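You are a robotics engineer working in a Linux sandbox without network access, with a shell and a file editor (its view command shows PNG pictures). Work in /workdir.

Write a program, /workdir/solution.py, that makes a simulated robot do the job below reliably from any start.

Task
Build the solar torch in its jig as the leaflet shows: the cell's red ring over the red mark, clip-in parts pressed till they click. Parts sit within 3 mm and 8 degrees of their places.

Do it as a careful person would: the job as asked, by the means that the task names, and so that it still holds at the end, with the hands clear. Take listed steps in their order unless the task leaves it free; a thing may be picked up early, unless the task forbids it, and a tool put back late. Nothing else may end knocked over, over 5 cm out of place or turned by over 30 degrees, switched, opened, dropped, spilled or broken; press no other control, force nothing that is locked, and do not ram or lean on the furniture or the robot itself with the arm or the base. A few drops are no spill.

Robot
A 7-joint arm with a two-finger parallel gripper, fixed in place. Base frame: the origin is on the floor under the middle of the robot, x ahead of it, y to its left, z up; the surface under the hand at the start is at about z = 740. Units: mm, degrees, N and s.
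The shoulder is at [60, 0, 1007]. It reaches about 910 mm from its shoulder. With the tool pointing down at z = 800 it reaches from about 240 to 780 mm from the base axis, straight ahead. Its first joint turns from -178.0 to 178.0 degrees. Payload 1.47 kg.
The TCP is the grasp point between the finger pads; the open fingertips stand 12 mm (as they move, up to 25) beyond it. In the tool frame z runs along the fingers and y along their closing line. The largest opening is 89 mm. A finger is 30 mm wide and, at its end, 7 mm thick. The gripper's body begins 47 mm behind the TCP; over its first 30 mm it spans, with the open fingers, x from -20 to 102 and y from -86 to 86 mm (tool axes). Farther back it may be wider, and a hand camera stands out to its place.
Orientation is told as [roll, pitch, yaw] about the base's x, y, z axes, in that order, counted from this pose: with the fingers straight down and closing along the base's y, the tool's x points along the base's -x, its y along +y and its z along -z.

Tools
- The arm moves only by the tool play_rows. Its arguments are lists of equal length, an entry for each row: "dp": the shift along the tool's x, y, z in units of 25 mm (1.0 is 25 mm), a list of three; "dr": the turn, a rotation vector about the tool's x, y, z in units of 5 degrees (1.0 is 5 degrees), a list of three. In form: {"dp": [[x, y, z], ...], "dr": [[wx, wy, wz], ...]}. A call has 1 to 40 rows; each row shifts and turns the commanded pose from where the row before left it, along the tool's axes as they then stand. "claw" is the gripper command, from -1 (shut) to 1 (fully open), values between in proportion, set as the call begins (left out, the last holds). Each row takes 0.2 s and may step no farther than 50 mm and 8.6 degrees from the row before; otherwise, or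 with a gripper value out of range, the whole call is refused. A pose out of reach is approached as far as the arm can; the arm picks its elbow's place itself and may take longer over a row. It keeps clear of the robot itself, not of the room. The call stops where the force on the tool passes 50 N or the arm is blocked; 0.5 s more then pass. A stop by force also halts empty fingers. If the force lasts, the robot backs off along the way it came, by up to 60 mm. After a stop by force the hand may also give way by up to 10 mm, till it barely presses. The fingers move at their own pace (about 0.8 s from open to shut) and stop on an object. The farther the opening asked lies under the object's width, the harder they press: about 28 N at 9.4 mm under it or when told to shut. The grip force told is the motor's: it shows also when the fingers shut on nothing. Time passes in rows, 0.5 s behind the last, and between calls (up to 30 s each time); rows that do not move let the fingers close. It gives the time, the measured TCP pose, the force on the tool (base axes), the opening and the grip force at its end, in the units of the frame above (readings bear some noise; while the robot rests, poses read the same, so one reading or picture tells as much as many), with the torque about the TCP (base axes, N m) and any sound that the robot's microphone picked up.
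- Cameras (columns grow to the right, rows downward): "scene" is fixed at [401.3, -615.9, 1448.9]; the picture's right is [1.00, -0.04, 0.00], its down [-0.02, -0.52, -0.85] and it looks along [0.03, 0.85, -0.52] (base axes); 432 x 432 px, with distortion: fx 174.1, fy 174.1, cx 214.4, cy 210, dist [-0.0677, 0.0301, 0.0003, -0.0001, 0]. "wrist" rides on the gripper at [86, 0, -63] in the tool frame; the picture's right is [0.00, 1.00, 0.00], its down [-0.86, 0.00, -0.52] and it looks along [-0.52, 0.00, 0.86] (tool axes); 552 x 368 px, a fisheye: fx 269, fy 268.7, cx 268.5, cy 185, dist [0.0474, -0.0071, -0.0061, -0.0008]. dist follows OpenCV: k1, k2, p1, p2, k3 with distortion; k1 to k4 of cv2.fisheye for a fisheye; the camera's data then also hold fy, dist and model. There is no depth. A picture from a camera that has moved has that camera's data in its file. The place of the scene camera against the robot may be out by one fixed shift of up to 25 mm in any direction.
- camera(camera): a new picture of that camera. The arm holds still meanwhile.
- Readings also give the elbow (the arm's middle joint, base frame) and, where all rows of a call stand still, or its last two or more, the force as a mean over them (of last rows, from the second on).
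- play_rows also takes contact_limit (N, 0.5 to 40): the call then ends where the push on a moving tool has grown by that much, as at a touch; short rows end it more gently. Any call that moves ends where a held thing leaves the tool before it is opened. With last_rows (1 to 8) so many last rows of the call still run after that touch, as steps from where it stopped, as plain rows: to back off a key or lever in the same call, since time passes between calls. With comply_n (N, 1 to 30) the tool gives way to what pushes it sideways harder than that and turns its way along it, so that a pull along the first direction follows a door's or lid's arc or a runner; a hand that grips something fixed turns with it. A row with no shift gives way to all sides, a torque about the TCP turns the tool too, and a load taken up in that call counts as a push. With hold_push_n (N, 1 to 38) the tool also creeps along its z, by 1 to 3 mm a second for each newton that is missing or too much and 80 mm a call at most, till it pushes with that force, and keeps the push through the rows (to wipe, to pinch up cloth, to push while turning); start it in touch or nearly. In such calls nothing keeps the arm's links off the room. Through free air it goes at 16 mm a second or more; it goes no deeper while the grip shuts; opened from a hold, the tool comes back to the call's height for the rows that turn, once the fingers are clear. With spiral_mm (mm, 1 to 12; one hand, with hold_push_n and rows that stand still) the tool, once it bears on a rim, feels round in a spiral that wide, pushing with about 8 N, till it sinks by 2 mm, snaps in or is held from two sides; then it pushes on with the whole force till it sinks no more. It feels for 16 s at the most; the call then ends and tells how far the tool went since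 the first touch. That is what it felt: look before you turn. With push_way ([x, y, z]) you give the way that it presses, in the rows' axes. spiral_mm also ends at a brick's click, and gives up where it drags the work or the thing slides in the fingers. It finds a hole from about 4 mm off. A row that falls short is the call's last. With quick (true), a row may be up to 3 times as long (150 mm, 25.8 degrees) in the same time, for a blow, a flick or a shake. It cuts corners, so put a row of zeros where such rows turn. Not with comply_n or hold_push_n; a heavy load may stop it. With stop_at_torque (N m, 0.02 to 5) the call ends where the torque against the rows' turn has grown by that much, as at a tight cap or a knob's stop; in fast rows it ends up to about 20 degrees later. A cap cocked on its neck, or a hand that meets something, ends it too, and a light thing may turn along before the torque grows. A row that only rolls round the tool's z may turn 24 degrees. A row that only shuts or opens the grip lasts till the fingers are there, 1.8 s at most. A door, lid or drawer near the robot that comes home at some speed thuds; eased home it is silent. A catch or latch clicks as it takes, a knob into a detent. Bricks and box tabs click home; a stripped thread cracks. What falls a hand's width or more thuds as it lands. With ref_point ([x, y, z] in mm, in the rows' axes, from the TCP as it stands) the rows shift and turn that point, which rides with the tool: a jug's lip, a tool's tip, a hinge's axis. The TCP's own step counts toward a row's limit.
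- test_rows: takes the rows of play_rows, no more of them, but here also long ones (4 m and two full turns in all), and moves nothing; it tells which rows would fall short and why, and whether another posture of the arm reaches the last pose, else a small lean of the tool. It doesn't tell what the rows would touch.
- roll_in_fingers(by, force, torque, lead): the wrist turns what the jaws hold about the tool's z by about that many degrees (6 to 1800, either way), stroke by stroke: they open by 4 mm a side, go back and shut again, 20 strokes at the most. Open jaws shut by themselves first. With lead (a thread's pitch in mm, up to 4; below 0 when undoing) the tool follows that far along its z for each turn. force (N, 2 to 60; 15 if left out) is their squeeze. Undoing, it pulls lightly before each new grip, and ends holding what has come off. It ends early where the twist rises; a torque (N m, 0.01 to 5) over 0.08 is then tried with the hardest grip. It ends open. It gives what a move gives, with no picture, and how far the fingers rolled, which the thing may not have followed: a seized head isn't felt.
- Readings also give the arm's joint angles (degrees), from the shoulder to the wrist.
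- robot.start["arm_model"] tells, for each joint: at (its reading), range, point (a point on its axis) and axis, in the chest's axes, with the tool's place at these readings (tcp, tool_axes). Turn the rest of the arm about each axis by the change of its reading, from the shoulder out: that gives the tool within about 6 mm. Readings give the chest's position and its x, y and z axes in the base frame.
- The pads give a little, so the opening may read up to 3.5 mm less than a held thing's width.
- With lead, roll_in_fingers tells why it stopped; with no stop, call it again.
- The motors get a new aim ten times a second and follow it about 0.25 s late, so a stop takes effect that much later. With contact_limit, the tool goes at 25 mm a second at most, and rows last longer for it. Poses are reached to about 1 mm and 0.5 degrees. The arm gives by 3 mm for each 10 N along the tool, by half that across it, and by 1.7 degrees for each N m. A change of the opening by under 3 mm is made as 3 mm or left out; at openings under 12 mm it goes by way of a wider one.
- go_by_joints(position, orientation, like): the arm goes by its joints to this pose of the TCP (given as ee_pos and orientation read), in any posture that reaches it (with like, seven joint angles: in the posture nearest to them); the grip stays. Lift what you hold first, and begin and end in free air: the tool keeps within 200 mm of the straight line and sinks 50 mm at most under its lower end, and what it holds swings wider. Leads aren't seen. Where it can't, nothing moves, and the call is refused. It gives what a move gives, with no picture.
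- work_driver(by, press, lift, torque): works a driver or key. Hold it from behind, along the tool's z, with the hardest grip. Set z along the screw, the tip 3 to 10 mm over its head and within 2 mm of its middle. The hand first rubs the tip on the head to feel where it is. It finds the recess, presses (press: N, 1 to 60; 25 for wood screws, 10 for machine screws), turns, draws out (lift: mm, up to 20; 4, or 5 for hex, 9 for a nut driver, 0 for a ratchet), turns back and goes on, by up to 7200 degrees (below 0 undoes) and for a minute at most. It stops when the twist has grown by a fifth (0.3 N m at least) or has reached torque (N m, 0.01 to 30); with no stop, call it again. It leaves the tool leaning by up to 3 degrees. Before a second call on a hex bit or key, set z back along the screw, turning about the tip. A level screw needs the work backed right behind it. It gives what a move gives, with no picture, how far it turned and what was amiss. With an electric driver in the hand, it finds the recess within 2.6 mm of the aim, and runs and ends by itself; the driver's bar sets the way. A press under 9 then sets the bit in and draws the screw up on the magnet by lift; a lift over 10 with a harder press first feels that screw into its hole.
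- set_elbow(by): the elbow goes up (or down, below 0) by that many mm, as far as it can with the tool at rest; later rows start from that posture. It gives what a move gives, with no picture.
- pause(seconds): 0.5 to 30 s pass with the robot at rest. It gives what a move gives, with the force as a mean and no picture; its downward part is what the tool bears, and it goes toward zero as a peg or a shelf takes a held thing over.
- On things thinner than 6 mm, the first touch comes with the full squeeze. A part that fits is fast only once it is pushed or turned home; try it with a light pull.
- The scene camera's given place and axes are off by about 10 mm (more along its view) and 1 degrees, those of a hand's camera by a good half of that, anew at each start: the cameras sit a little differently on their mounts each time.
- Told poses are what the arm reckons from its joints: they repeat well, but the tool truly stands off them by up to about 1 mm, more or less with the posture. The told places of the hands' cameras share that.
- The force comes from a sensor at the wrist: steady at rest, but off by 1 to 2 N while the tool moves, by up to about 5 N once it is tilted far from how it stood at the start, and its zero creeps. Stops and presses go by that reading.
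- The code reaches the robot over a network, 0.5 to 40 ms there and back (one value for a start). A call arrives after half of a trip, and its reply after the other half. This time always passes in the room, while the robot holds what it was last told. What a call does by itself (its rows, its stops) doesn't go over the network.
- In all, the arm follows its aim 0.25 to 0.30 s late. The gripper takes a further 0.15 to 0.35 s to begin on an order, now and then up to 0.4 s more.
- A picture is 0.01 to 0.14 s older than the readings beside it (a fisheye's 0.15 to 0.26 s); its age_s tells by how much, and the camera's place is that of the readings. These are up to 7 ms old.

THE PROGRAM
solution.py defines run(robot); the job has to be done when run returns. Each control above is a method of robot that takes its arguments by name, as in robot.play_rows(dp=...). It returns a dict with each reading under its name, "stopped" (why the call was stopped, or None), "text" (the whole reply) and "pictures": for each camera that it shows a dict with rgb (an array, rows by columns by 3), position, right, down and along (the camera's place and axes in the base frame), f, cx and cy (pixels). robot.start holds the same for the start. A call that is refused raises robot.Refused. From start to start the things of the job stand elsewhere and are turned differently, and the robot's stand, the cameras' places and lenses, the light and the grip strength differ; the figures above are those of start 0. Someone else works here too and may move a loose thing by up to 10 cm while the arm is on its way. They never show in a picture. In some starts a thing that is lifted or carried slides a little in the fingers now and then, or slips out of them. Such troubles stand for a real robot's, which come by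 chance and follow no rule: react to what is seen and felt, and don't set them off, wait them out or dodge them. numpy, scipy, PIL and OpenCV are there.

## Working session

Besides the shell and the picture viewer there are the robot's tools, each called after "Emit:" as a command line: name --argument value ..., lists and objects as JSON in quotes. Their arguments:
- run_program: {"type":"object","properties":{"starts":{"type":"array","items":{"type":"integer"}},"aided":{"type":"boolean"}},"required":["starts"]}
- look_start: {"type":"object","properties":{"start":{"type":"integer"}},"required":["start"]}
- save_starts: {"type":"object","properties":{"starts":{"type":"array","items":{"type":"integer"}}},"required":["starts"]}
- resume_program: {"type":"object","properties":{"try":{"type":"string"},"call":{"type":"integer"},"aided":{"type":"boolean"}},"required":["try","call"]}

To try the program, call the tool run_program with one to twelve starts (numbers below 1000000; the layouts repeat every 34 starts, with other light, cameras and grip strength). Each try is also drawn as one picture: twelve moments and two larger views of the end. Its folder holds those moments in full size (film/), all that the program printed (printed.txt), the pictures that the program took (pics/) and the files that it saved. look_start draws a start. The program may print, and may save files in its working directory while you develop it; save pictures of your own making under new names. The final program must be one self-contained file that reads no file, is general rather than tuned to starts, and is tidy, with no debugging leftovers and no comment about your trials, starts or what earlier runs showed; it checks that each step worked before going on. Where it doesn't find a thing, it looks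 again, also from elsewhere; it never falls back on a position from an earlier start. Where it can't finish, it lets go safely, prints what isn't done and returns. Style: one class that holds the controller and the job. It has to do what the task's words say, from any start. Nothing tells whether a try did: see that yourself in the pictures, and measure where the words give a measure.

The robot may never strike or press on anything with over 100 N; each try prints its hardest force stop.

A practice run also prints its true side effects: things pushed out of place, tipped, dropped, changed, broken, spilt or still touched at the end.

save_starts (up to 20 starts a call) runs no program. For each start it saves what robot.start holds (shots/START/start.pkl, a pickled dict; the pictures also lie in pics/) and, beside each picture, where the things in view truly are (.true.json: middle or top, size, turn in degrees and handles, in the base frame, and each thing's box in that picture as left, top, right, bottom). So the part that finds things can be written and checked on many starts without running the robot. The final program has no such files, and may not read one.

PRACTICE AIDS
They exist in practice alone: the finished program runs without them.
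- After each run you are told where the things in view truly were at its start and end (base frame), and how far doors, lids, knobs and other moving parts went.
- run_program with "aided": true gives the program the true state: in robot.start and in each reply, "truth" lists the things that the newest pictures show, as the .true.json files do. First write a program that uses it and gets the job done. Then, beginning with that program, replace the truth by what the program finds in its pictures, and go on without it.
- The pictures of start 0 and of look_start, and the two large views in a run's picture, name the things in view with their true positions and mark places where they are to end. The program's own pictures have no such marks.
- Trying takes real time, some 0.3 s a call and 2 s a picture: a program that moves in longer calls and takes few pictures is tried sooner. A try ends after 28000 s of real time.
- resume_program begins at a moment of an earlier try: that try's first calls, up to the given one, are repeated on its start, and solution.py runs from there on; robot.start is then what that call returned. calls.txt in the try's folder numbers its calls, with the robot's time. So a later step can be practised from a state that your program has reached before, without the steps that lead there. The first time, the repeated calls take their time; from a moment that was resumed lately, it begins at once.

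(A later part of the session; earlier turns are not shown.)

```bash
cd /workdir && cat src/e_survey.py
```

```text
    # ------------------------------------------------------------------------------ the survey

    def things(self, *left_out):
        return [(FIGURES[name], frame) for name, frame in self.where.items() if name not in left_out]

    def plan(self, views, images, centre, height, extent, step=2.0):
        """A map from above, merged from an image for each of several views."""
        frame = centre @ shift(z=self.table + height - centre[2, 3])
        ranges = (-extent[0], extent[0]), (-extent[1], extent[1])
        maps = [plan_view(view, image, frame, *ranges, step) for view, image in zip(views, images)]
        return sum(part * seen for part, seen in maps) / (sum(seen for _, seen in maps) + 1e-3)

    def match(self, views, images, outline, centre, height, extent, angles, count=1):
        """The best places for an outline round a centre: the score and the frame on the bench of each."""
        matches = best_matches(self.plan(views, images, centre, height, extent), outline, angles, count, 2.0)
        corner = centre @ shift(-extent[0], -extent[1], self.table - centre[2, 3])
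        return [(score, corner @ pose((2.0 * column, 2.0 * row, 0), angle)) for score, column, row, angle in matches]

    def camera_over(self, point, height, yaw, pitch=0.0, ahead=0.0):
        """The tool's pose with the camera this high over the bench and a point this far ahead of it."""
        goal = hand((0, 0, 0), yaw, pitch)
        eye = np.array([*point[:2], self.table + height]) - ahead * turn([0, 0, yaw])[:, 0]
        goal[:3, 3] = eye - goal[:3, :3] @ CAMERA[:3, 3]
        return goal

    def bench_bearing(self):
        """The direction in which the bench lies, from the pictures of the start."""
        pictures = self.robot.start["pictures"]
        views = [self.plain_view(pictures["scene"]), self.wrist_view(pictures["wrist"], self.tool[:3, 3], self.gap)]
        bench = self.plan(views, [cover(view, "bench") for view in views], pose(), 0, (700, 700), 10.0)
        xs, ys = np.meshgrid(np.arange(-700, 700, 10.0), np.arange(-700, 700, 10.0))
        weight = bench * (np.abs(np.hypot(xs, ys) - 550) < 150)
        return float(np.degrees(np.arctan2((weight * ys).sum(), (weight * xs).sum())))

    def spot_jig(self, views, centre):
        (score, frame), = self.match(views, [cover(view, "grey") for view in views], rectangle(107, 39), centre, 8,
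                                     (300, 400), range(0, 180, 3))
        if score < 0.7:
            return None
        plate = self.fit(views[-1:], [self.target(JIG_PLATE, frame, (10, 10, 8, 0, 0, 5))], (8, 5, 3))
        fits = [self.fit(views[-1:], [self.target(JIG, plate.frame @ pose(yaw=yaw), (3, 3, 3, 0, 0, 1))], (2, 2))
                for yaw in (0, 180)]
        best = max(fits, key=lambda fit: fit.score)
        return best.frame if plate.score > 0.4 and best.score > 0.3 else None

    def find_jig(self):
        """Sweeps the bench from above till the jig shows."""
        bearing = self.bench_bearing()
        for count, offset in enumerate((0, 18, -18, 36, -36, 54, -54)):
            centre = pose(yaw=bearing + offset) @ shift(x=600)
            goal = self.camera_over(centre[:3, 3], 320, bearing + offset + 180, 18, -20)
            if count == 0:
                self.swing_to(hand(goal[:3, 3], bearing + 180))
            self.move(goal)
            found = self.spot_jig([self.look()], centre)
            if found is not None and np.linalg.norm(found[:2, 3] - centre[:2, 3]) < 220:
                self.jig = found @ shift(z=self.table - found[2, 3])
                return
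        raise Trouble("the jig was not found")

    def calibrate(self):
        """Looks at the jig from all round, fits the camera's mount and the jig's place, and returns the pictures."""
        middle, views = self.jig[:3, 3], []
        first = heading(self.jig)
        if wrap(first - azimuth(middle)) < 0:
            first += 180
        for yaw, pitch, height, ahead in ((-45, 0, 190, 60), (0, 28, 200, 0), (0, 0, 150, 85), (90, 0, 150, 55),
                                          (90, 28, 200, 0), (180, 0, 150, 85), (180, 28, 200, 0), (225, 0, 190, 60)):
            self.move(self.camera_over(middle, height, first + yaw, pitch, ahead))
            views.append(self.look())
        plate = self.target(JIG_PLATE, self.jig, (20, 20, 0, 0, 0, 5))
        self.fit(views, [plate], (30, 22, 14, 8, 4), calibrate=True)
        jig = self.fit(views, [self.target(JIG, plate.frame, (5, 5, 3, 0, 0, 2))], (4, 3, 2, 2), calibrate=True)
        if jig.score < 0.35:
            raise Trouble("the camera could not be set up on the jig")
        self.jig, self.table, self.torch = jig.frame, jig.frame[2, 3], jig.frame @ shift(-0.8, 0, 40)
        return views

    def feel_height(self):
        """Touches the jig's plate with the fingertips and corrects the heights that the camera gave."""
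        error = self.touch(self.jig @ hand((-25, 0, 8 + tip_depth(0)), 180))
        if abs(error) > 3:
            self.survey()
            raise Miss("something lies on the jig")
        lift = shift(z=error)
        self.mount, self.jig, self.table = inverse(lift) @ self.mount, lift @ self.jig, self.table + error
        self.where, self.torch = {name: lift @ frame for name, frame in self.where.items()}, lift @ self.torch
        self.note("height", round(error, 2))

    def overview(self, y=0):
        """Three pictures from above that cover the kit, or the strip of the bench that lies so far behind the jig."""
        spots = [apply(self.jig, (x, y, 0)) for x in (-190, 0, 190)]
        if np.linalg.norm(spots[0] - self.tool[:3, 3]) > np.linalg.norm(spots[2] - self.tool[:3, 3]):
            spots.reverse()
        self.set_gap(OPEN)
        views = []
        for spot in spots:
            self.travel(self.camera_over(spot, 300, heading(self.jig) - 90, 18, 105))
            views.append(self.look())
        return views

    def survey(self, closer=()):
        """Finds the holder, the leaflet and the parts that are still loose, and maps what else is on the bench."""
        views = self.overview()
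        self.where["jig"] = self.jig
        self.spot_holder(views)
        edge = self.where["holder"] @ shift(y=120)
        (_, frame), = self.match(views, [cover(view, "other") for view in views], rectangle(210, 12),
                                 pose(edge[:3, 3], heading(self.jig)), 0, (340, 66), range(-9, 10))
        self.where["leaflet"] = frame @ shift(y=-14)
        loose = [name for name in ("yellow shell", "green shell", "push button", "reflector") if name not in self.done]
        self.where = {name: frame for name, frame in self.where.items() if name not in loose}
        for name in loose:
            fits = self.spot(name, views + list(closer) * (name in ROUND), self.jig, BENCH)
            if fits:
                self.where[name] = fits[0].frame
        self.map_bench(views)
        return views

    def spot_holder(self, views):
        (score, frame), = self.match(views, [cover(view, "grey") for view in views], rectangle(120, 45),
                                     self.jig @ shift(y=160), 14, (280, 160), range(-24, 25, 3))
        holder = self.fit(views, [self.target(HOLDER, frame, (8, 8, 0, 0, 0, 4))], (8, 5, 3, 2))
        if score < 0.6 or holder.score < 0.3:
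            raise Trouble("the parts holder was not found")
        self.where["holder"] = holder.frame
        for name, spec in PARTS.items():
            if spec.home is not None and name not in self.taken:
                self.where[name] = holder.frame @ spec.home

    def map_bench(self, views):
        """Notes where the bench is bare, and where things stand that are no part of the job."""
        xs, ys = np.meshgrid(np.arange(-400, 400, 4.0), np.arange(-260, 260, 4.0))
        self.cells = apply(self.jig, np.dstack([xs, ys, 0 * xs]))
        maps = [[plan_view(view, image, self.jig, (-400, 400), (-260, 260), 4.0)[0]
                 for image in (cover(view, "bench") * view.clear, unknown(view, self.things()))] for view in views]
        self.bare = cv2.medianBlur((np.max([bench for bench, _ in maps], 0) > 0.5).astype(np.uint8), 3)
        strange = (1 - self.bare) * (np.max([new for _, new in maps], 0) > 0.5)
        for figure, frame in self.things():
            local = apply(inverse(frame), self.cells)
            for body in figure.bulk:
                low, high = body.corners.min(0)[:2] - 14, body.corners.max(0)[:2] + 14
                strange[((local[..., :2] > low) & (local[..., :2] < high)).all(2)] = 0
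        strange = cv2.morphologyEx(strange, cv2.MORPH_OPEN, np.ones((4, 4))) * (ys > -120)
        outline = self.cells[(strange - cv2.erode(strange, np.ones((3, 3)))) > 0]
        self.clutter = np.vstack([outline + UP * height for height in (5, 20, 38)])

    # --------------------------------------------------------------------------- finding a part

    def evidence(self, name, views):
        """For each picture, an image of what speaks for a part: its colour, or else edges that nothing explains."""
        colours = PARTS[name].colours
        if not colours:
            return [unexplained(view, self.things(name)) for view in views]
        alike = [(FIGURES[other], frame) for other, frame in self.where.items() if other != name and (
            other == "leaflet" or other in PARTS and colours[0] in PARTS[other].colours and other not in self.done)]
        return [tint(view, colours) * unknown(view, alike) * (0.6 + 0.4 * unknown(view, self.things(name)))
                for view in views]

    def spot(self, name, views, centre, extent):
        """The fits of a part at the places where it may lie in these pictures, the likeliest first."""
        spec, fields = PARTS[name], self.evidence(name, views)
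        images = fields if spec.colours else [np.linalg.norm(field, axis=2) for field in fields]
        angles = [0] if name in ROUND else range(0, 180, 4)
        blobs = [(score * self.belonging(name, frame), frame)
                 for score, frame in self.match(views, images, spec.outline, centre, 14, extent, angles, 24)]
        fits = []
        for score, frame in sorted(blobs, key=lambda blob: -blob[0])[:5]:
            near = best_views(views, frame[:3, 3] + 14 * UP)
            if score >= 0.05 and len(near) > (name in self.astray):
                close = [views[k] for k in near]
                fit = self.best_fit(name, close, self.guesses(name, close, [fields[k] for k in near], frame))
                fit.rank = score ** 0.25 * fit.score * self.belonging(name, fit.frame)
                fits.append(fit)
        return sorted((fit for fit in fits if fit.rank > 0.1), key=lambda fit: -fit.rank)

    def guesses(self, name, views, fields, blob):
        """Rough frames of a part that shows as a blob on the map of the bench."""
        spec, astray = PARTS[name], name in self.astray
        corners = np.vstack([body.corners for body in spec.figure.bulk])
        if not spec.colours:
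            start = scatter(corners, blob[:3, 3], 50 if astray else 18, 50, 0)
            return search_circles(views, fields, spec.circles, start)
        flips = (0, 180) if "shell" in name else (0, 90) if name == "switch board" else (0,)
        frames = [blob @ pose((x, 0, self.support(blob[:3, 3])), yaw) @ spec.rest for yaw in flips for x in (-7, 0, 7)]
        if not astray:
            return frames
        points = self.insides(name)
        start = scatter(corners, blob[:3, 3], 60, 15 if "shell" in name else 50, 35)
        middle, found = shift(z=points[:, 2].mean()), search_filled(views, fields, points, start)
        if "shell" in name:
            found += [along_axis((frame @ middle)[:3, 3], frame[:3, 0]) @ inverse(middle) for frame in found]
        frames += [frame @ pose(yaw=yaw) for frame in found for yaw in flips]
        return frames + [frame @ middle @ rolled(180) @ inverse(middle) for frame in frames if spec.under]

    @staticmethod
    def insides(name):
        return inner_points(PARTS[name].figure.bulk[:1 + ("shell" in name)])

    def best_fit(self, name, views, guesses):
        """The best fit from several rough places, shaken a little so that it settles on the right edges."""
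        best = max((self.refine(name, views, guess) for guess in guesses), key=lambda fit: fit.score)
        if name == "reflector" or name in self.astray:
            for nudge in NUDGES[2 * ("shell" not in name):]:
                best = max(best, self.refine(name, views, best.frame @ nudge), key=lambda fit: fit.score)
        return best

    def belonging(self, name, frame):
        """From 0 to 1: how likely a thing at this place is the part and not a like one of a neighbouring kit."""
        x, y, _ = apply(inverse(self.jig), frame[:3, 3])
        shares = (1, 0.1, 0) if name == "lens" else (1, 0.3, 0) if name in ROUND else (1, 0.8, 0.5)
        return 1.0 if y < -120 else np.interp(abs(x), (262, 290, 360), shares) * (y < 260)

    def support(self, point):
        """The height over the bench of the plate or pocket that lies under a point."""
        for name, middle, half, top in FLOORS:
            if (np.abs(apply(inverse(self.where[name]), point)[:2] - middle) < half).all():
                return top
        return 0

    def refine(self, name, views, frame, free=True):
        """Fits a part to the pictures from a rough place; one that has gone astray may lie in any way."""
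        spec, astray, overturned = PARTS[name], name in self.astray, frame[2, 2] < 0
        figure = spec.under if overturned and spec.under else spec.figure
        screens = [(FIGURES[other], self.where[other]) for other in ("jig", "holder", "green shell", "yellow shell")
                   if other in self.where and other not in self.done and not ("shell" in name and "shell" in other)]
        if name == "reflector":
            target = self.target(figure, frame, (3, 3, 3, 0, 8, 8), frame)
        elif free and astray and len(views) > 1:
            target = self.target(figure, frame, (4, 4, 4, 8 * (name not in SPINNING), 6, 4), frame)
        else:
            rise = 3 * (name in ROUND and len(views) > 1)
            target = self.target(figure, frame, (5, 5, rise, 0, 0, 4 * (name not in ROUND)))
        fit = self.fit(views, [target], (7, 4, 2.5, 2)[name == "reflector":], screens)
        if name in SPINNING:
            fit.frame = along_axis(fit.frame[:3, 3], fit.frame[:3, 0])
        corners = apply(fit.frame, np.vstack([body.corners for body in figure.bulk]))
        foot, highest = corners[corners[:, 2].argmin()], 60 if astray else 20
        height = foot[2] - self.table - self.support(foot)
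        fit.score *= np.interp(height, (-10, -4, highest, highest + 15), (0, 1, 1, 0))
        if spec.mark and figure is spec.figure and (astray and len(views) > 1 or name == "reflector"):
            telling = fit.matched[depth_in(spec.mark, fit.points) > 0]
            fit.score *= min(1, (telling.sum() + 1) / (len(telling) + 4) / 0.4)
        if astray and spec.colours:
            colours = [tint(view, [spec.colours[-int(overturned)]] if spec.under else spec.colours) for view in views]
            share = np.mean(sorted(filled(views, colours, apply(fit.frame, self.insides(name))))[-2:])
            fit.score = np.sqrt(share) * fit.score ** (1 if figure is spec.under else 0.5)
        if any(np.linalg.norm((fit.frame - frame)[:3, 3]) < 12 for frame in self.vacant):
            fit.score = 0.0
        return fit

    @staticmethod
    def ring_ahead(views, frame):
        """Whether a cell's red ring lies on the side to which the x of its frame points."""
        half = np.vstack([hoop(x, 6, None, count=8).points for x in range(10, 32, 2)])
        ahead, behind = (sum(filled(views, [cover(view, "orange") for view in views], apply(frame, half * way)))
                         for way in (1, -1))
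        return ahead > behind

    def settled(self, name, views, fit):
        """The final frame of a fit: level where the part seems to lie flat, and turned the right way round."""
        frame, rest = fit.frame, PARTS[name].rest
        if name in self.astray and name != "reflector":
            if name == "solar panel" and frame[2, 2] < 0:
                rest = shift(z=3) @ rolled(180)
            lying = frame @ inverse(rest)
            level = pose((*lying[:2, 3], self.table + self.support(lying[:3, 3])), heading(lying)) @ rest
            if lying[2, 2] > np.cos(np.radians(12)) and abs(level[2, 3] - frame[2, 3]) < 2:
                flat = self.refine(name, views, level, free=False)
                frame = flat.frame if flat.score > 0.93 * fit.score else frame
        if name == "cell":
            return frame if self.ring_ahead(views, frame) else frame @ pose(yaw=180)
        if name in ("switch board", "solar panel") and frame[:3, 0] @ self.torch[:3, 0] < 0:
            return frame @ pose(yaw=180)
        return frame

    def view_of(self, point, yaw, ahead):
        """A picture from the upright hand with a point this far ahead of the camera."""
        for height in (183, 220, 260, 300):
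            goal = self.camera_over(point, height, yaw, 0, ahead)
            if abs(wrist_angle(goal)) > 160:
                goal = self.camera_over(point, height, yaw + 180, 0, ahead)
            if self.passes([goal]):
                break
        self.travel(goal)
        return self.look()

    def close_views(self, name, frame):
        if name == "reflector" or name in self.astray:
            yaws = heading(self.jig) - 90 + np.array([-115, 0, 115]) * np.copysign(1, wrist_angle(self.tool))
            return [self.view_of(apply(frame, (-8 * (name == "reflector"), 0, 0)), yaw, 80) for yaw in yaws]
        if name == "push button":
            yaws = heading(self.jig) - 90 + np.array([-90, 90]) * np.copysign(1, wrist_angle(self.tool))
            return [self.view_of(frame[:3, 3], yaw, 60) for yaw in yaws]
        ahead = {"lens": 90, "green shell": 70, "yellow shell": 70}.get(name, 40)
        return [self.view_of(frame[:3, 3], heading(frame) + self.side(name), ahead)]

    @staticmethod
    def side(name):
        """The hand's yaw against a part: the camera stands over the torch's head, but over its body for the lens."""
        return 0 if name == "lens" else 180

    def identify(self, name, views, lead):
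        """The best fit of a part at a rough place or round about it."""
        spec, guesses = PARTS[name], [lead]
        if name in self.astray:
            nests = [shift(z=z) @ self.torch @ spec.seat for z in (0, 4, 8)]
            nests += [self.where["holder"] @ spec.home] if spec.home is not None else []
            guesses += [nest for nest in nests if np.linalg.norm((nest - lead)[:2, 3]) < 60]
        fits = [self.best_fit(name, views, guesses)]
        if name in self.astray or fits[0].score < PARTS[name].sure + 0.2 * (len(views) > 2):
            fits += self.spot(name, views, pose(lead[:3, 3]), (150, 150))[:1]
        for fit in fits:
            fit.score *= self.belonging(name, fit.frame) ** 0.25
        return max(fits, key=lambda fit: fit.score)

    def find(self, name):
        """A part's exact frame. It looks where the part was last seen, then round about, then over the whole bench."""
        leads = [self.where[name]] if name in self.where else []
        sweeps = [self.survey, partial(self.overview, -130), partial(self.overview, 60)]
        self.set_gap(OPEN)
        self.mind_elbow()
        for _ in range(16):
            if not leads:
                if not sweeps:
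                    break
                self.astray.add(name)
                leads = [fit.frame for fit in self.spot(name, sweeps.pop(0)(), self.jig, BENCH)[:3]]
                leads.append(self.torch @ PARTS[name].seat)
            lead = leads.pop(0)
            views = self.close_views(name, lead)
            best = self.identify(name, views, lead)
            swung = len(views) == 1 and abs(heading(inverse(lead) @ best.frame)) > 25
            self.note("looked", name, round(best.score, 2), sh(inverse(self.jig) @ best.frame))
            if swung or np.linalg.norm((best.frame - lead)[:2, 3]) > 25:
                if best.score > 0.7 * PARTS[name].sure:
                    leads.insert(0, best.frame)
            elif best.score >= PARTS[name].sure:
                self.where[name] = self.settled(name, views, best)
                return self.where[name]
        raise Trouble(f"the {name} was not found")
```

```bash
cd /workdir && cat src/f_handle.py src/g_job.py src/z_run.py
```

```text
    # ------------------------------------------------------------------------ choosing a grip

    def surroundings(self, left_out, extra):
        """All that the hand must not touch."""
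        bench = [box((-450, 450), (-300, 300), (-20, 0))], self.jig
        things = [(figure.bulk, frame) for figure, frame in self.things(*left_out)]
        return gather([bench, *things, *extra], self.clutter)

    def choose(self, grips, world, best=None):
        """The grip with the most merit: room round the hand, as far as it is of use, less its cost."""
        hands, worlds = {}, {}
        for grip in sorted(grips, key=lambda grip: grip.cost):
            needed = (-np.inf if best is None else best.merit) + grip.cost / 20
            if needed >= ENOUGH_ROOM:
                break
            width, grip.room = grip.hold.width, ENOUGH_ROOM
            if id(grip.hold) not in worlds:
                worlds[id(grip.hold)] = world([(grip.hold.avoid, grip.part)])
            for gap in (grip.opening, width):
                if gap not in hands:
                    hands[gap] = gather([(gripper(gap), pose())])
                if grip.room > needed:
                    grip.room = min(grip.room, distance(worlds[id(grip.hold)], hands[gap], grip.tool))
            if grip.room > needed and self.reachable(grip.tool):
                best, grip.merit = grip, grip.room - grip.cost / 20
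        return best

    def reachable(self, goal):
        """Whether the arm can lean the hand into a pose."""
        if lean_of(goal) < 12:
            return True
        above = self.backed(goal)
        path = self.path_to(above, 60) + self.path_to(goal, 60, above)
        path = path[::-1][::len(path) // 40 + 1][::-1]
        reply = self.robot.test_rows(**self.rows(path))
        return "would fall short" not in reply

    def backed(self, goal):
        """A pose drawn back along the fingers, towards the height for travel."""
        return goal @ shift(z=np.clip((self.table + CLEAR_HEIGHT - goal[2, 3]) / min(goal[2, 2], -0.1), -90, -20))

    def grip(self, cost, tool, part, hold, spare, direct=False, rise=0.0):
        """A pose of the tool at a hold on a part's frame, with the spare opening on the way there.

        A direct grip can set the part in the torch. With a rise, the fingers begin so much higher and feel their way.
        """
        tool, wrist = shift(z=rise) @ tool, abs(wrist_angle(tool))
        cost += lean_of(tool) / 30 + (12 - spare) / 3 + wrist / 400 + max(0, wrist - 150) / 4
        cost += 15 * sum(np.linalg.norm((tool - old)[:3, 3]) < 4 and abs(tool[:3, 1] @ old[:3, 1]) > 0.98
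                         for old in self.failed)
        return SimpleNamespace(cost=cost, tool=tool, part=part, hold=hold, opening=hold.width + spare, direct=direct,
                               rise=rise)

    def direct_grips(self, name, frame):
        """The grips square to a part that can set it in the torch."""
        spec, grips = PARTS[name], []
        hold, astray, depth = spec.grip, name in self.astray, tip_depth(spec.grip.width) - OVERLAP
        slides = (0, -10, 10) if "shell" in name else (0, -6, 6) if astray and name in ("cell", "solar panel") else (0,)
        highs = (0, 8) if name == "green shell" else (0,)
        for like, side, slide, high, spare in product(spec.likes, (0, 180), slides, highs, (12, 7)):
            part = frame @ like
            square = part @ hold.frame @ hand((slide, 0, high + depth), self.side(name) + side)
            if lean_of(square) < 45 and not (name == "reflector" and overreach(square)):
                tool = within_reach(square)
                askew = abs(np.degrees(tool[:3, 1] @ square[:3, 2])) * (name not in SPINNING)
                cost = side / 180 + abs(slide) / 5 + high + askew + 3 * abs(tool[2, 1])
                grips.append(self.grip(cost, tool, part, hold, spare, True, RISE * (astray and hold.thin)))
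        return grips

    def other_grips(self, name, frame):
        """Slanted and off-centre grips at any hold. The part then has to be laid down and taken again."""
        spec, grips = PARTS[name], []
        for (number, hold), slant, side, offset in product(enumerate(spec.holds), np.arange(-180, 180, 7.5), (0, 180),
                                                           (0, -6, 6, -11, 11, -13.5, 13.5)):
            if (abs(offset) in (6, 11) if hold.thin else abs(offset) > 11 or slant % 15) or (
                    name == "lens" and abs(slant) > 45):
                continue
            depth = (1.5 if hold.thin else OVERLAP) - tip_depth(hold.width)
            grasp = hold.frame @ hand((0, 0, 0), 0, slant) @ pose(yaw=side) @ shift(offset, 0, depth)
            parts = [frame @ like for like in spec.likes]
            parts = [part for part in parts if lean_of(part @ grasp) <= LEAN and not overreach(part @ grasp)]
            if not parts:
                continue
            laying = abs(slant) / 10 if name == "lens" else min(cost for cost, _ in layings(spec, inverse(grasp), hold))
            for part, spare in product(parts, (12, 6)):
                cost = 20 + number / 2 + laying + abs(offset) / 10 + 3 * abs((part @ grasp)[2, 1])
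                grips.append(self.grip(cost, part @ grasp, part, hold, spare, rise=RISE * hold.thin))
        return grips

    def plan_grip(self, name, frame, *left_out):
        """The best grip for a part, were some other things out of the way."""
        world = partial(self.surroundings, (name, *left_out))
        best = self.choose(self.direct_grips(name, frame), world)
        if best is None or best.merit < ENOUGH_ROOM - 1:
            best = self.choose(self.other_grips(name, frame), world, best)
        if best is None:
            raise Trouble(f"the hand can't get at the {name}")
        return best

    # ------------------------------------------------------------------------ holding a part

    def pick(self, name, grip):
        """Takes a part and lifts it."""
        self.note("grip", name, round(grip.room, 1), round(grip.cost, 1), grip.direct, grip.hold.width, grip.opening, sh(inverse(grip.part) @ grip.tool), round(lean_of(grip.tool)))
        if grip.room < -3:
            raise Trouble(f"the fingers have no room at the {name}")
        self.failed.append(grip.tool)
        self.set_gap(grip.opening)
        self.travel(self.backed(grip.tool))
        self.move(grip.tool @ shift(z=-45), 15)
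        frame = self.where[name]
        last = self.refine(name, [self.look()], frame)
        self.note("last look", sh(inverse(frame) @ last.frame), round(last.score, 2))
        if last.score < 0.5 * PARTS[name].sure or np.linalg.norm(last.frame[:3, 3] - frame[:3, 3]) > 4:
            raise Miss(f"the {name} is no longer where it was")
        if not self.close_on(grip, PARTS[name].squeeze):
            self.vacant += [frame] * (name == "lens" and name in self.astray and grip.direct)
            self.astray.add(name)
            raise Miss(f"the fingers did not get hold of the {name}")
        self.holding = SimpleNamespace(name=name, hold=grip.hold, width=grip.hold.width, direct=grip.direct,
                                       frame=squared(inverse(self.tool) @ grip.part, grip.hold))
        self.failed.pop()
        self.taken.add(name)
        self.astray.discard(name)
        del self.where[name]
        self.move(shift(z=25) @ self.tool, 5)
        self.check_grip()

    def close_on(self, grip, squeeze):
        """Feels the open fingers down round a part and shuts them; tells whether they hold it."""
        width, self.zero = grip.hold.width, self.force.copy()
        if self.feel(grip.tool @ shift(z=-6), step=3):
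            return False
        self.align(grip.tool @ shift(z=-6))
        if self.feel(grip.tool, step=1.5) or (grip.rise and self.feel(shift(z=-1.5 * grip.rise) @ grip.tool, step=0.7)):
            if self.tool[2, 3] > grip.tool[2, 3] + 1.5:
                return False
            self.move(self.tool @ shift(z=tip_depth(grip.opening) - tip_depth(width)))
        self.set_gap(width - squeeze)
        self.play([], 2)
        if not self.grips(width):
            self.set_gap(grip.opening)
        return self.grips(width)

    def pinches(self):
        """Whether anything at all is between the fingers."""
        return self.reply["finger_force"] > 5 and self.gap > 2

    def grips(self, width):
        return self.pinches() and -3.5 < self.gap - width < 2.5

    def check_grip(self):
        if not self.grips(self.holding.width):
            raise Miss(f"the {self.holding.name} has slipped")

    def check_held(self):
        """Looks at the held part, and follows it if it has slid down or swung between the fingers."""
        self.check_grip()
        held, view = self.holding, self.look()
        spec, swings = PARTS[held.name], held.name in SWINGING
        if held.width < 15:
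            view.rgb = 24 * np.sqrt(view.rgb)       # a small part lies in the shadow of the fingers
        pivot, slack, fits = shift(z=tip_depth(self.gap) - 4), (1, 0.5, 2.5, 0.3, 4 if swings else 0.3, 0.3), []
        for drop, swing in product((0, 3, 6), (0, -7, 7, -14, 14, -21, 21) if swings else (0,)):
            start = pivot @ pose((0, 0, drop), pitch=swing) @ inverse(pivot) @ held.frame
            fit = self.fit([view], [self.target(spec.in_hand or spec.figure, start, slack, pivot, True)])
            slide = inverse(pivot) @ fit.frame @ inverse(held.frame) @ pivot
            fit.drop, fit.swing = slide[2, 3], abs(turn_vector(slide[:3, :3])[1])
            fits.append(fit)
        best = max(fits, key=lambda fit: fit.score - 0.02 * abs(fit.drop) - 0.006 * fit.swing)
        self.note("held", held.name, round(best.drop, 1), round(best.swing, 1), round(best.score, 2))
        if best.score < 0.2:
            raise Miss(f"the {held.name} does not sit right in the fingers")
        if best.drop > 2 or best.swing > 3.5:
            held.frame = best.frame
        if held.name == "reflector" and abs(elevation(held.frame[:3, 0])) > 8:
            raise Miss("the reflector has swung in the fingers")

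    def release(self, room=9.0):
        """Opens the fingers a little and draws them back."""
        self.set_gap(max(self.gap, self.holding.width) + room)
        self.holding = None
        self.move(self.tool @ shift(z=-35), 5)

    def free_spot(self, length):
        """The place on the bare bench, in front of the jig, with the most room round a part of this length."""
        bare = self.bare.copy()
        for figure, frame in self.things():
            for body in figure.bulk:
                corners = (apply(inverse(self.jig) @ frame, body.corners)[:, :2] + [400, 260]) / 4
                cv2.fillConvexPoly(bare, cv2.convexHull(corners.astype(np.int32)), 0)
        bare = cv2.erode(bare, np.ones((1, max(1, int(length - 40) // 4))))
        room = 4 * cv2.distanceTransform(bare, cv2.DIST_L2, 5)
        away = np.linalg.norm(apply(inverse(self.jig @ shift(y=-105)), self.cells) * [1, 2, 0], axis=2)
        return self.cells.reshape(-1, 3)[np.argmax(np.minimum(room, 65) - 0.1 * away)]

    def set_aside(self):
        """Lays what the hand holds on the bare bench. The lens goes back into its slot in the holder."""
        held, world = self.holding, partial(self.surroundings, ())
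        spec = PARTS[held.name]
        if held.name == "lens" and self.grips(held.width):
            slots = [self.where["holder"] @ spec.home @ pose(yaw=yaw) for yaw in (0, 180)]
            place = self.choose([self.grip(0, shift(z=7) @ slot @ inverse(held.frame), slot, held.hold, 9)
                                 for slot in slots], world)
            if place is not None and self.lower_into(place.part, 7.5):
                self.astray.add(held.name)
                return self.release()
        spot = self.free_spot(np.ptp(spec.outline, axis=0)[0])
        options = [self.grip(cost + number // 2, pose(spot, heading(self.jig) + yaw) @ tool, pose(), held.hold, 9)
                   for cost, tool in layings(spec, held.frame, held.hold)
                   for number, yaw in enumerate((0, 180, 45, 135, 225, 315))]
        goal = (self.choose(options, world) or options[0]).tool
        self.note("aside", sh(inverse(self.jig) @ goal @ held.frame), round(lean_of(goal)))
        self.travel(shift(z=30) @ goal, 25)
        self.align(shift(z=30) @ goal, 0.5, 3)
        if not self.pinches():
            raise Miss(f"the {held.name} has left the fingers")
        self.zero = self.force.copy()
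        self.feel(shift(z=2) @ goal, 2, 3) or self.feel(shift(z=-9) @ goal, 1.5, 0.7)
        self.where[held.name] = self.tool @ held.frame
        tilted = (self.where[held.name] @ inverse(spec.rest))[2, 2] < 0.99
        if tilted or spec.home is not None or not self.grips(held.width):
            self.astray.add(held.name)
        self.release()

    def lower_into(self, seat, gate):
        """Lowers the held part into a seat, feeling round where it stands on something; tells whether it went in."""
        held = self.holding
        spec = PARTS[held.name]
        self.travel(shift(z=spec.hover + 22) @ seat @ inverse(held.frame), 25)
        for count, (dx, dy) in enumerate(SEARCH):
            self.check_held()
            goal = seat @ shift(dx, dy) @ inverse(held.frame)
            self.zero = self.force.copy()
            if self.feel(shift(z=spec.hover) @ goal, step=3):
                raise Miss(f"the {held.name} met something over its seat")
            self.align(shift(z=spec.hover) @ goal)
            self.zero = self.force.copy()
            self.feel(shift(z=-2.5) @ goal)
            self.check_grip()
            height = (self.tool @ held.frame)[2, 3] - seat[2, 3]
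            tips = apply(self.tool, [(x, 0, tip_depth(self.gap)) for x in (-15, 15)])[:, 2].min() - self.torch[2, 3]
            self.note("lowered", dx, dy, sh(inverse(seat) @ self.tool @ held.frame), round(tips, 1), self.reply.get("heard"))
            if height < gate or (spec.ledge is not None and -2.6 < tips - spec.ledge < 1.2 + 0.25 * count):
                self.move(shift(z=0.4) @ self.tool)
                self.where[held.name] = seat
                return True
            self.move(shift(z=spec.hover + 5 - height) @ self.tool, 3)
        return False

    def take(self, name):
        """Finds a part and picks it up, after putting aside a loose part that leaves the fingers no room."""
        grip = self.plan_grip(name, self.find(name))
        for other in LOOSE:
            if grip.merit < 1 and other != name and other in self.where and other not in self.done:
                if self.plan_grip(name, self.where[name], other).merit > grip.merit + 0.7:
                    self.put_away(other)
                    grip = self.plan_grip(name, self.find(name))
        self.pick(name, grip)

    def put_away(self, name):
        self.pick(name, self.plan_grip(name, self.find(name)))
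        self.set_aside()

    def fetch(self, name):
        """Takes a part in a grip that can set it in the torch."""
        for _ in range(5):
            self.take(name)
            if self.holding.direct:
                return
            self.set_aside()
        raise Trouble(f"the {name} could not be turned for the torch")

    # ---------------------------------------------------------------------------- the assembly

    def clear_jig(self):
        """Puts aside the small parts that lie on the jig or close by it."""
        room = gather([([box((-112, 112), (-50, 50), (0, 60))], self.jig)])
        for name in ("reflector", "push button"):
            if name in self.where and distance(room, gather([(FIGURES[name].bulk, pose())]), self.where[name]) < 8:
                self.put_away(name)
        self.feel_height()

    def measure_torch(self, shell):
        """Looks where the torch stands, as it has a little play in the jig, and returns the picture."""
        self.set_gap(OPEN)
        view = self.view_of(apply(self.torch, (20, 0, 0)), heading(self.torch) + 180, 65)
        inside = [(PARTS[name].figure, self.torch @ PARTS[name].seat) for name in self.done
                  if list(PARTS).index(name) > list(PARTS).index(shell)]
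        target = self.target(PARTS[shell].figure, self.torch, (1.5, 1.5, 0, 0, 0, 0.7))
        fit = self.fit([view], [target], (4, 2.5, 2), inside)
        self.note("torch", sh(inverse(self.jig) @ fit.frame), round(fit.score, 2))
        if fit.score > 0.4:
            self.torch = fit.frame
        return view

    def insert(self, name):
        if not self.lower_into(self.torch @ PARTS[name].seat, PARTS[name].gate):
            raise Miss(f"the {name} does not go into its seat")
        self.vacant.clear()
        self.release()

    def lies_in_seat(self, name, frame, height):
        """Whether a part's frame is that of its seat, or stands straight over it by no more than a height."""
        off = inverse(self.torch @ PARTS[name].seat) @ frame
        skew = min(np.linalg.norm(turn_vector((off @ like)[:3, :3])) for like in PARTS[name].likes)
        return np.linalg.norm(off[:2, 3]) < 2.5 and off[2, 3] < height and skew < (10 if name == "push button" else 6)

    def stands_home(self, name):
        """Touches a part from above, presses a clip-in part till it clicks, and tells whether it is down."""
        spec, down = PARTS[name], True
        for x, top, yaw in spec.tops:
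            height = first = self.touch(self.torch @ hand((x, 0, top + tip_depth(0)), yaw))
            if spec.clips and height < 9:
                height -= self.press(36)
            self.note("top", name, round(first, 1), round(height, 1), self.snaps)
            self.move(shift(z=14) @ self.tool, 5)
            down &= abs(height) < 1.7
            if first < -3.5 and x == spec.tops[0][0]:
                self.vacant.append(self.torch @ spec.seat)
        return down and (self.snaps > 0 or not spec.clips)

    def looks_home(self, name):
        """Whether a picture shows the part in its seat."""
        view = self.measure_torch("yellow shell" if "yellow shell" in self.done + [name] else "green shell")
        seat = self.torch @ PARTS[name].seat
        fit = self.fit([view], [self.target(PARTS[name].figure, seat, (2, 2, 1, 1, 2, 2))], (4, 2.5, 2))
        self.note("seated", name, sh(inverse(seat) @ fit.frame), round(fit.score, 2))
        if name == "cell":
            return self.ring_ahead([view], seat)
        return bool(PARTS[name].tops) or (fit.score > 0.3 and self.lies_in_seat(name, fit.frame, 2))

    def install(self, name):
        """Sets a part in the torch, unless it has come to lie there already, and checks that it is home."""
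        if not (name in self.astray and self.lies_in_seat(name, self.find(name), 7 if PARTS[name].clips else 1.7)):
            self.fetch(name)
            self.insert(name)
        if not (self.stands_home(name) and self.looks_home(name)):
            self.astray.add(name)
            raise Miss(f"the {name} is not home")
        self.done.append(name)
        self.where.update({other: self.torch @ PARTS[other].seat for other in self.done})

    # --------------------------------------------------------------------------------- the job

    def free_hand(self):
        """Lays down what the hand still holds and draws it back from the bench."""
        held = self.holding
        if held is not None and not self.pinches():
            lost = self.tool @ held.frame
            self.where[held.name] = pose((*lost[:2, 3], self.table), heading(lost)) @ PARTS[held.name].rest
            self.astray.add(held.name)
            self.holding = None
        if self.tool[2, 3] < self.table + CLEAR_HEIGHT - 20:
            self.move(self.backed(self.tool), 10)
        if self.holding is not None:
            self.set_aside()

    def attempt(self, step, *arguments):
        """Does a step; after a mishap it frees the hand and begins the step anew."""
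        for _ in range(6):
            try:
                self.free_hand()
                return step(*arguments)
            except (Miss, self.robot.Refused) as mishap:
                print(f"Trying again: {mishap}.")
        raise Trouble("a step failed again and again")

    def build(self):
        try:
            self.attempt(self.find_jig)
            self.attempt(self.survey, self.attempt(self.calibrate))
            self.attempt(self.clear_jig)
            for name in PARTS:
                self.snaps, self.vacant = 0, []
                self.attempt(self.install, name)
            print("The torch is built.")
        except (Trouble, self.robot.Refused) as trouble:
            print(f"Stopped: {trouble}. Not fitted: {', '.join(name for name in PARTS if name not in self.done)}.")
        try:
            self.attempt(self.set_gap, OPEN)
            self.move(shift(z=50) @ self.tool)
        except (Trouble, self.robot.Refused) as trouble:
            print(f"The hand could not be drawn clear: {trouble}.")


def run(robot):
    TorchBuilder(robot).build()
```

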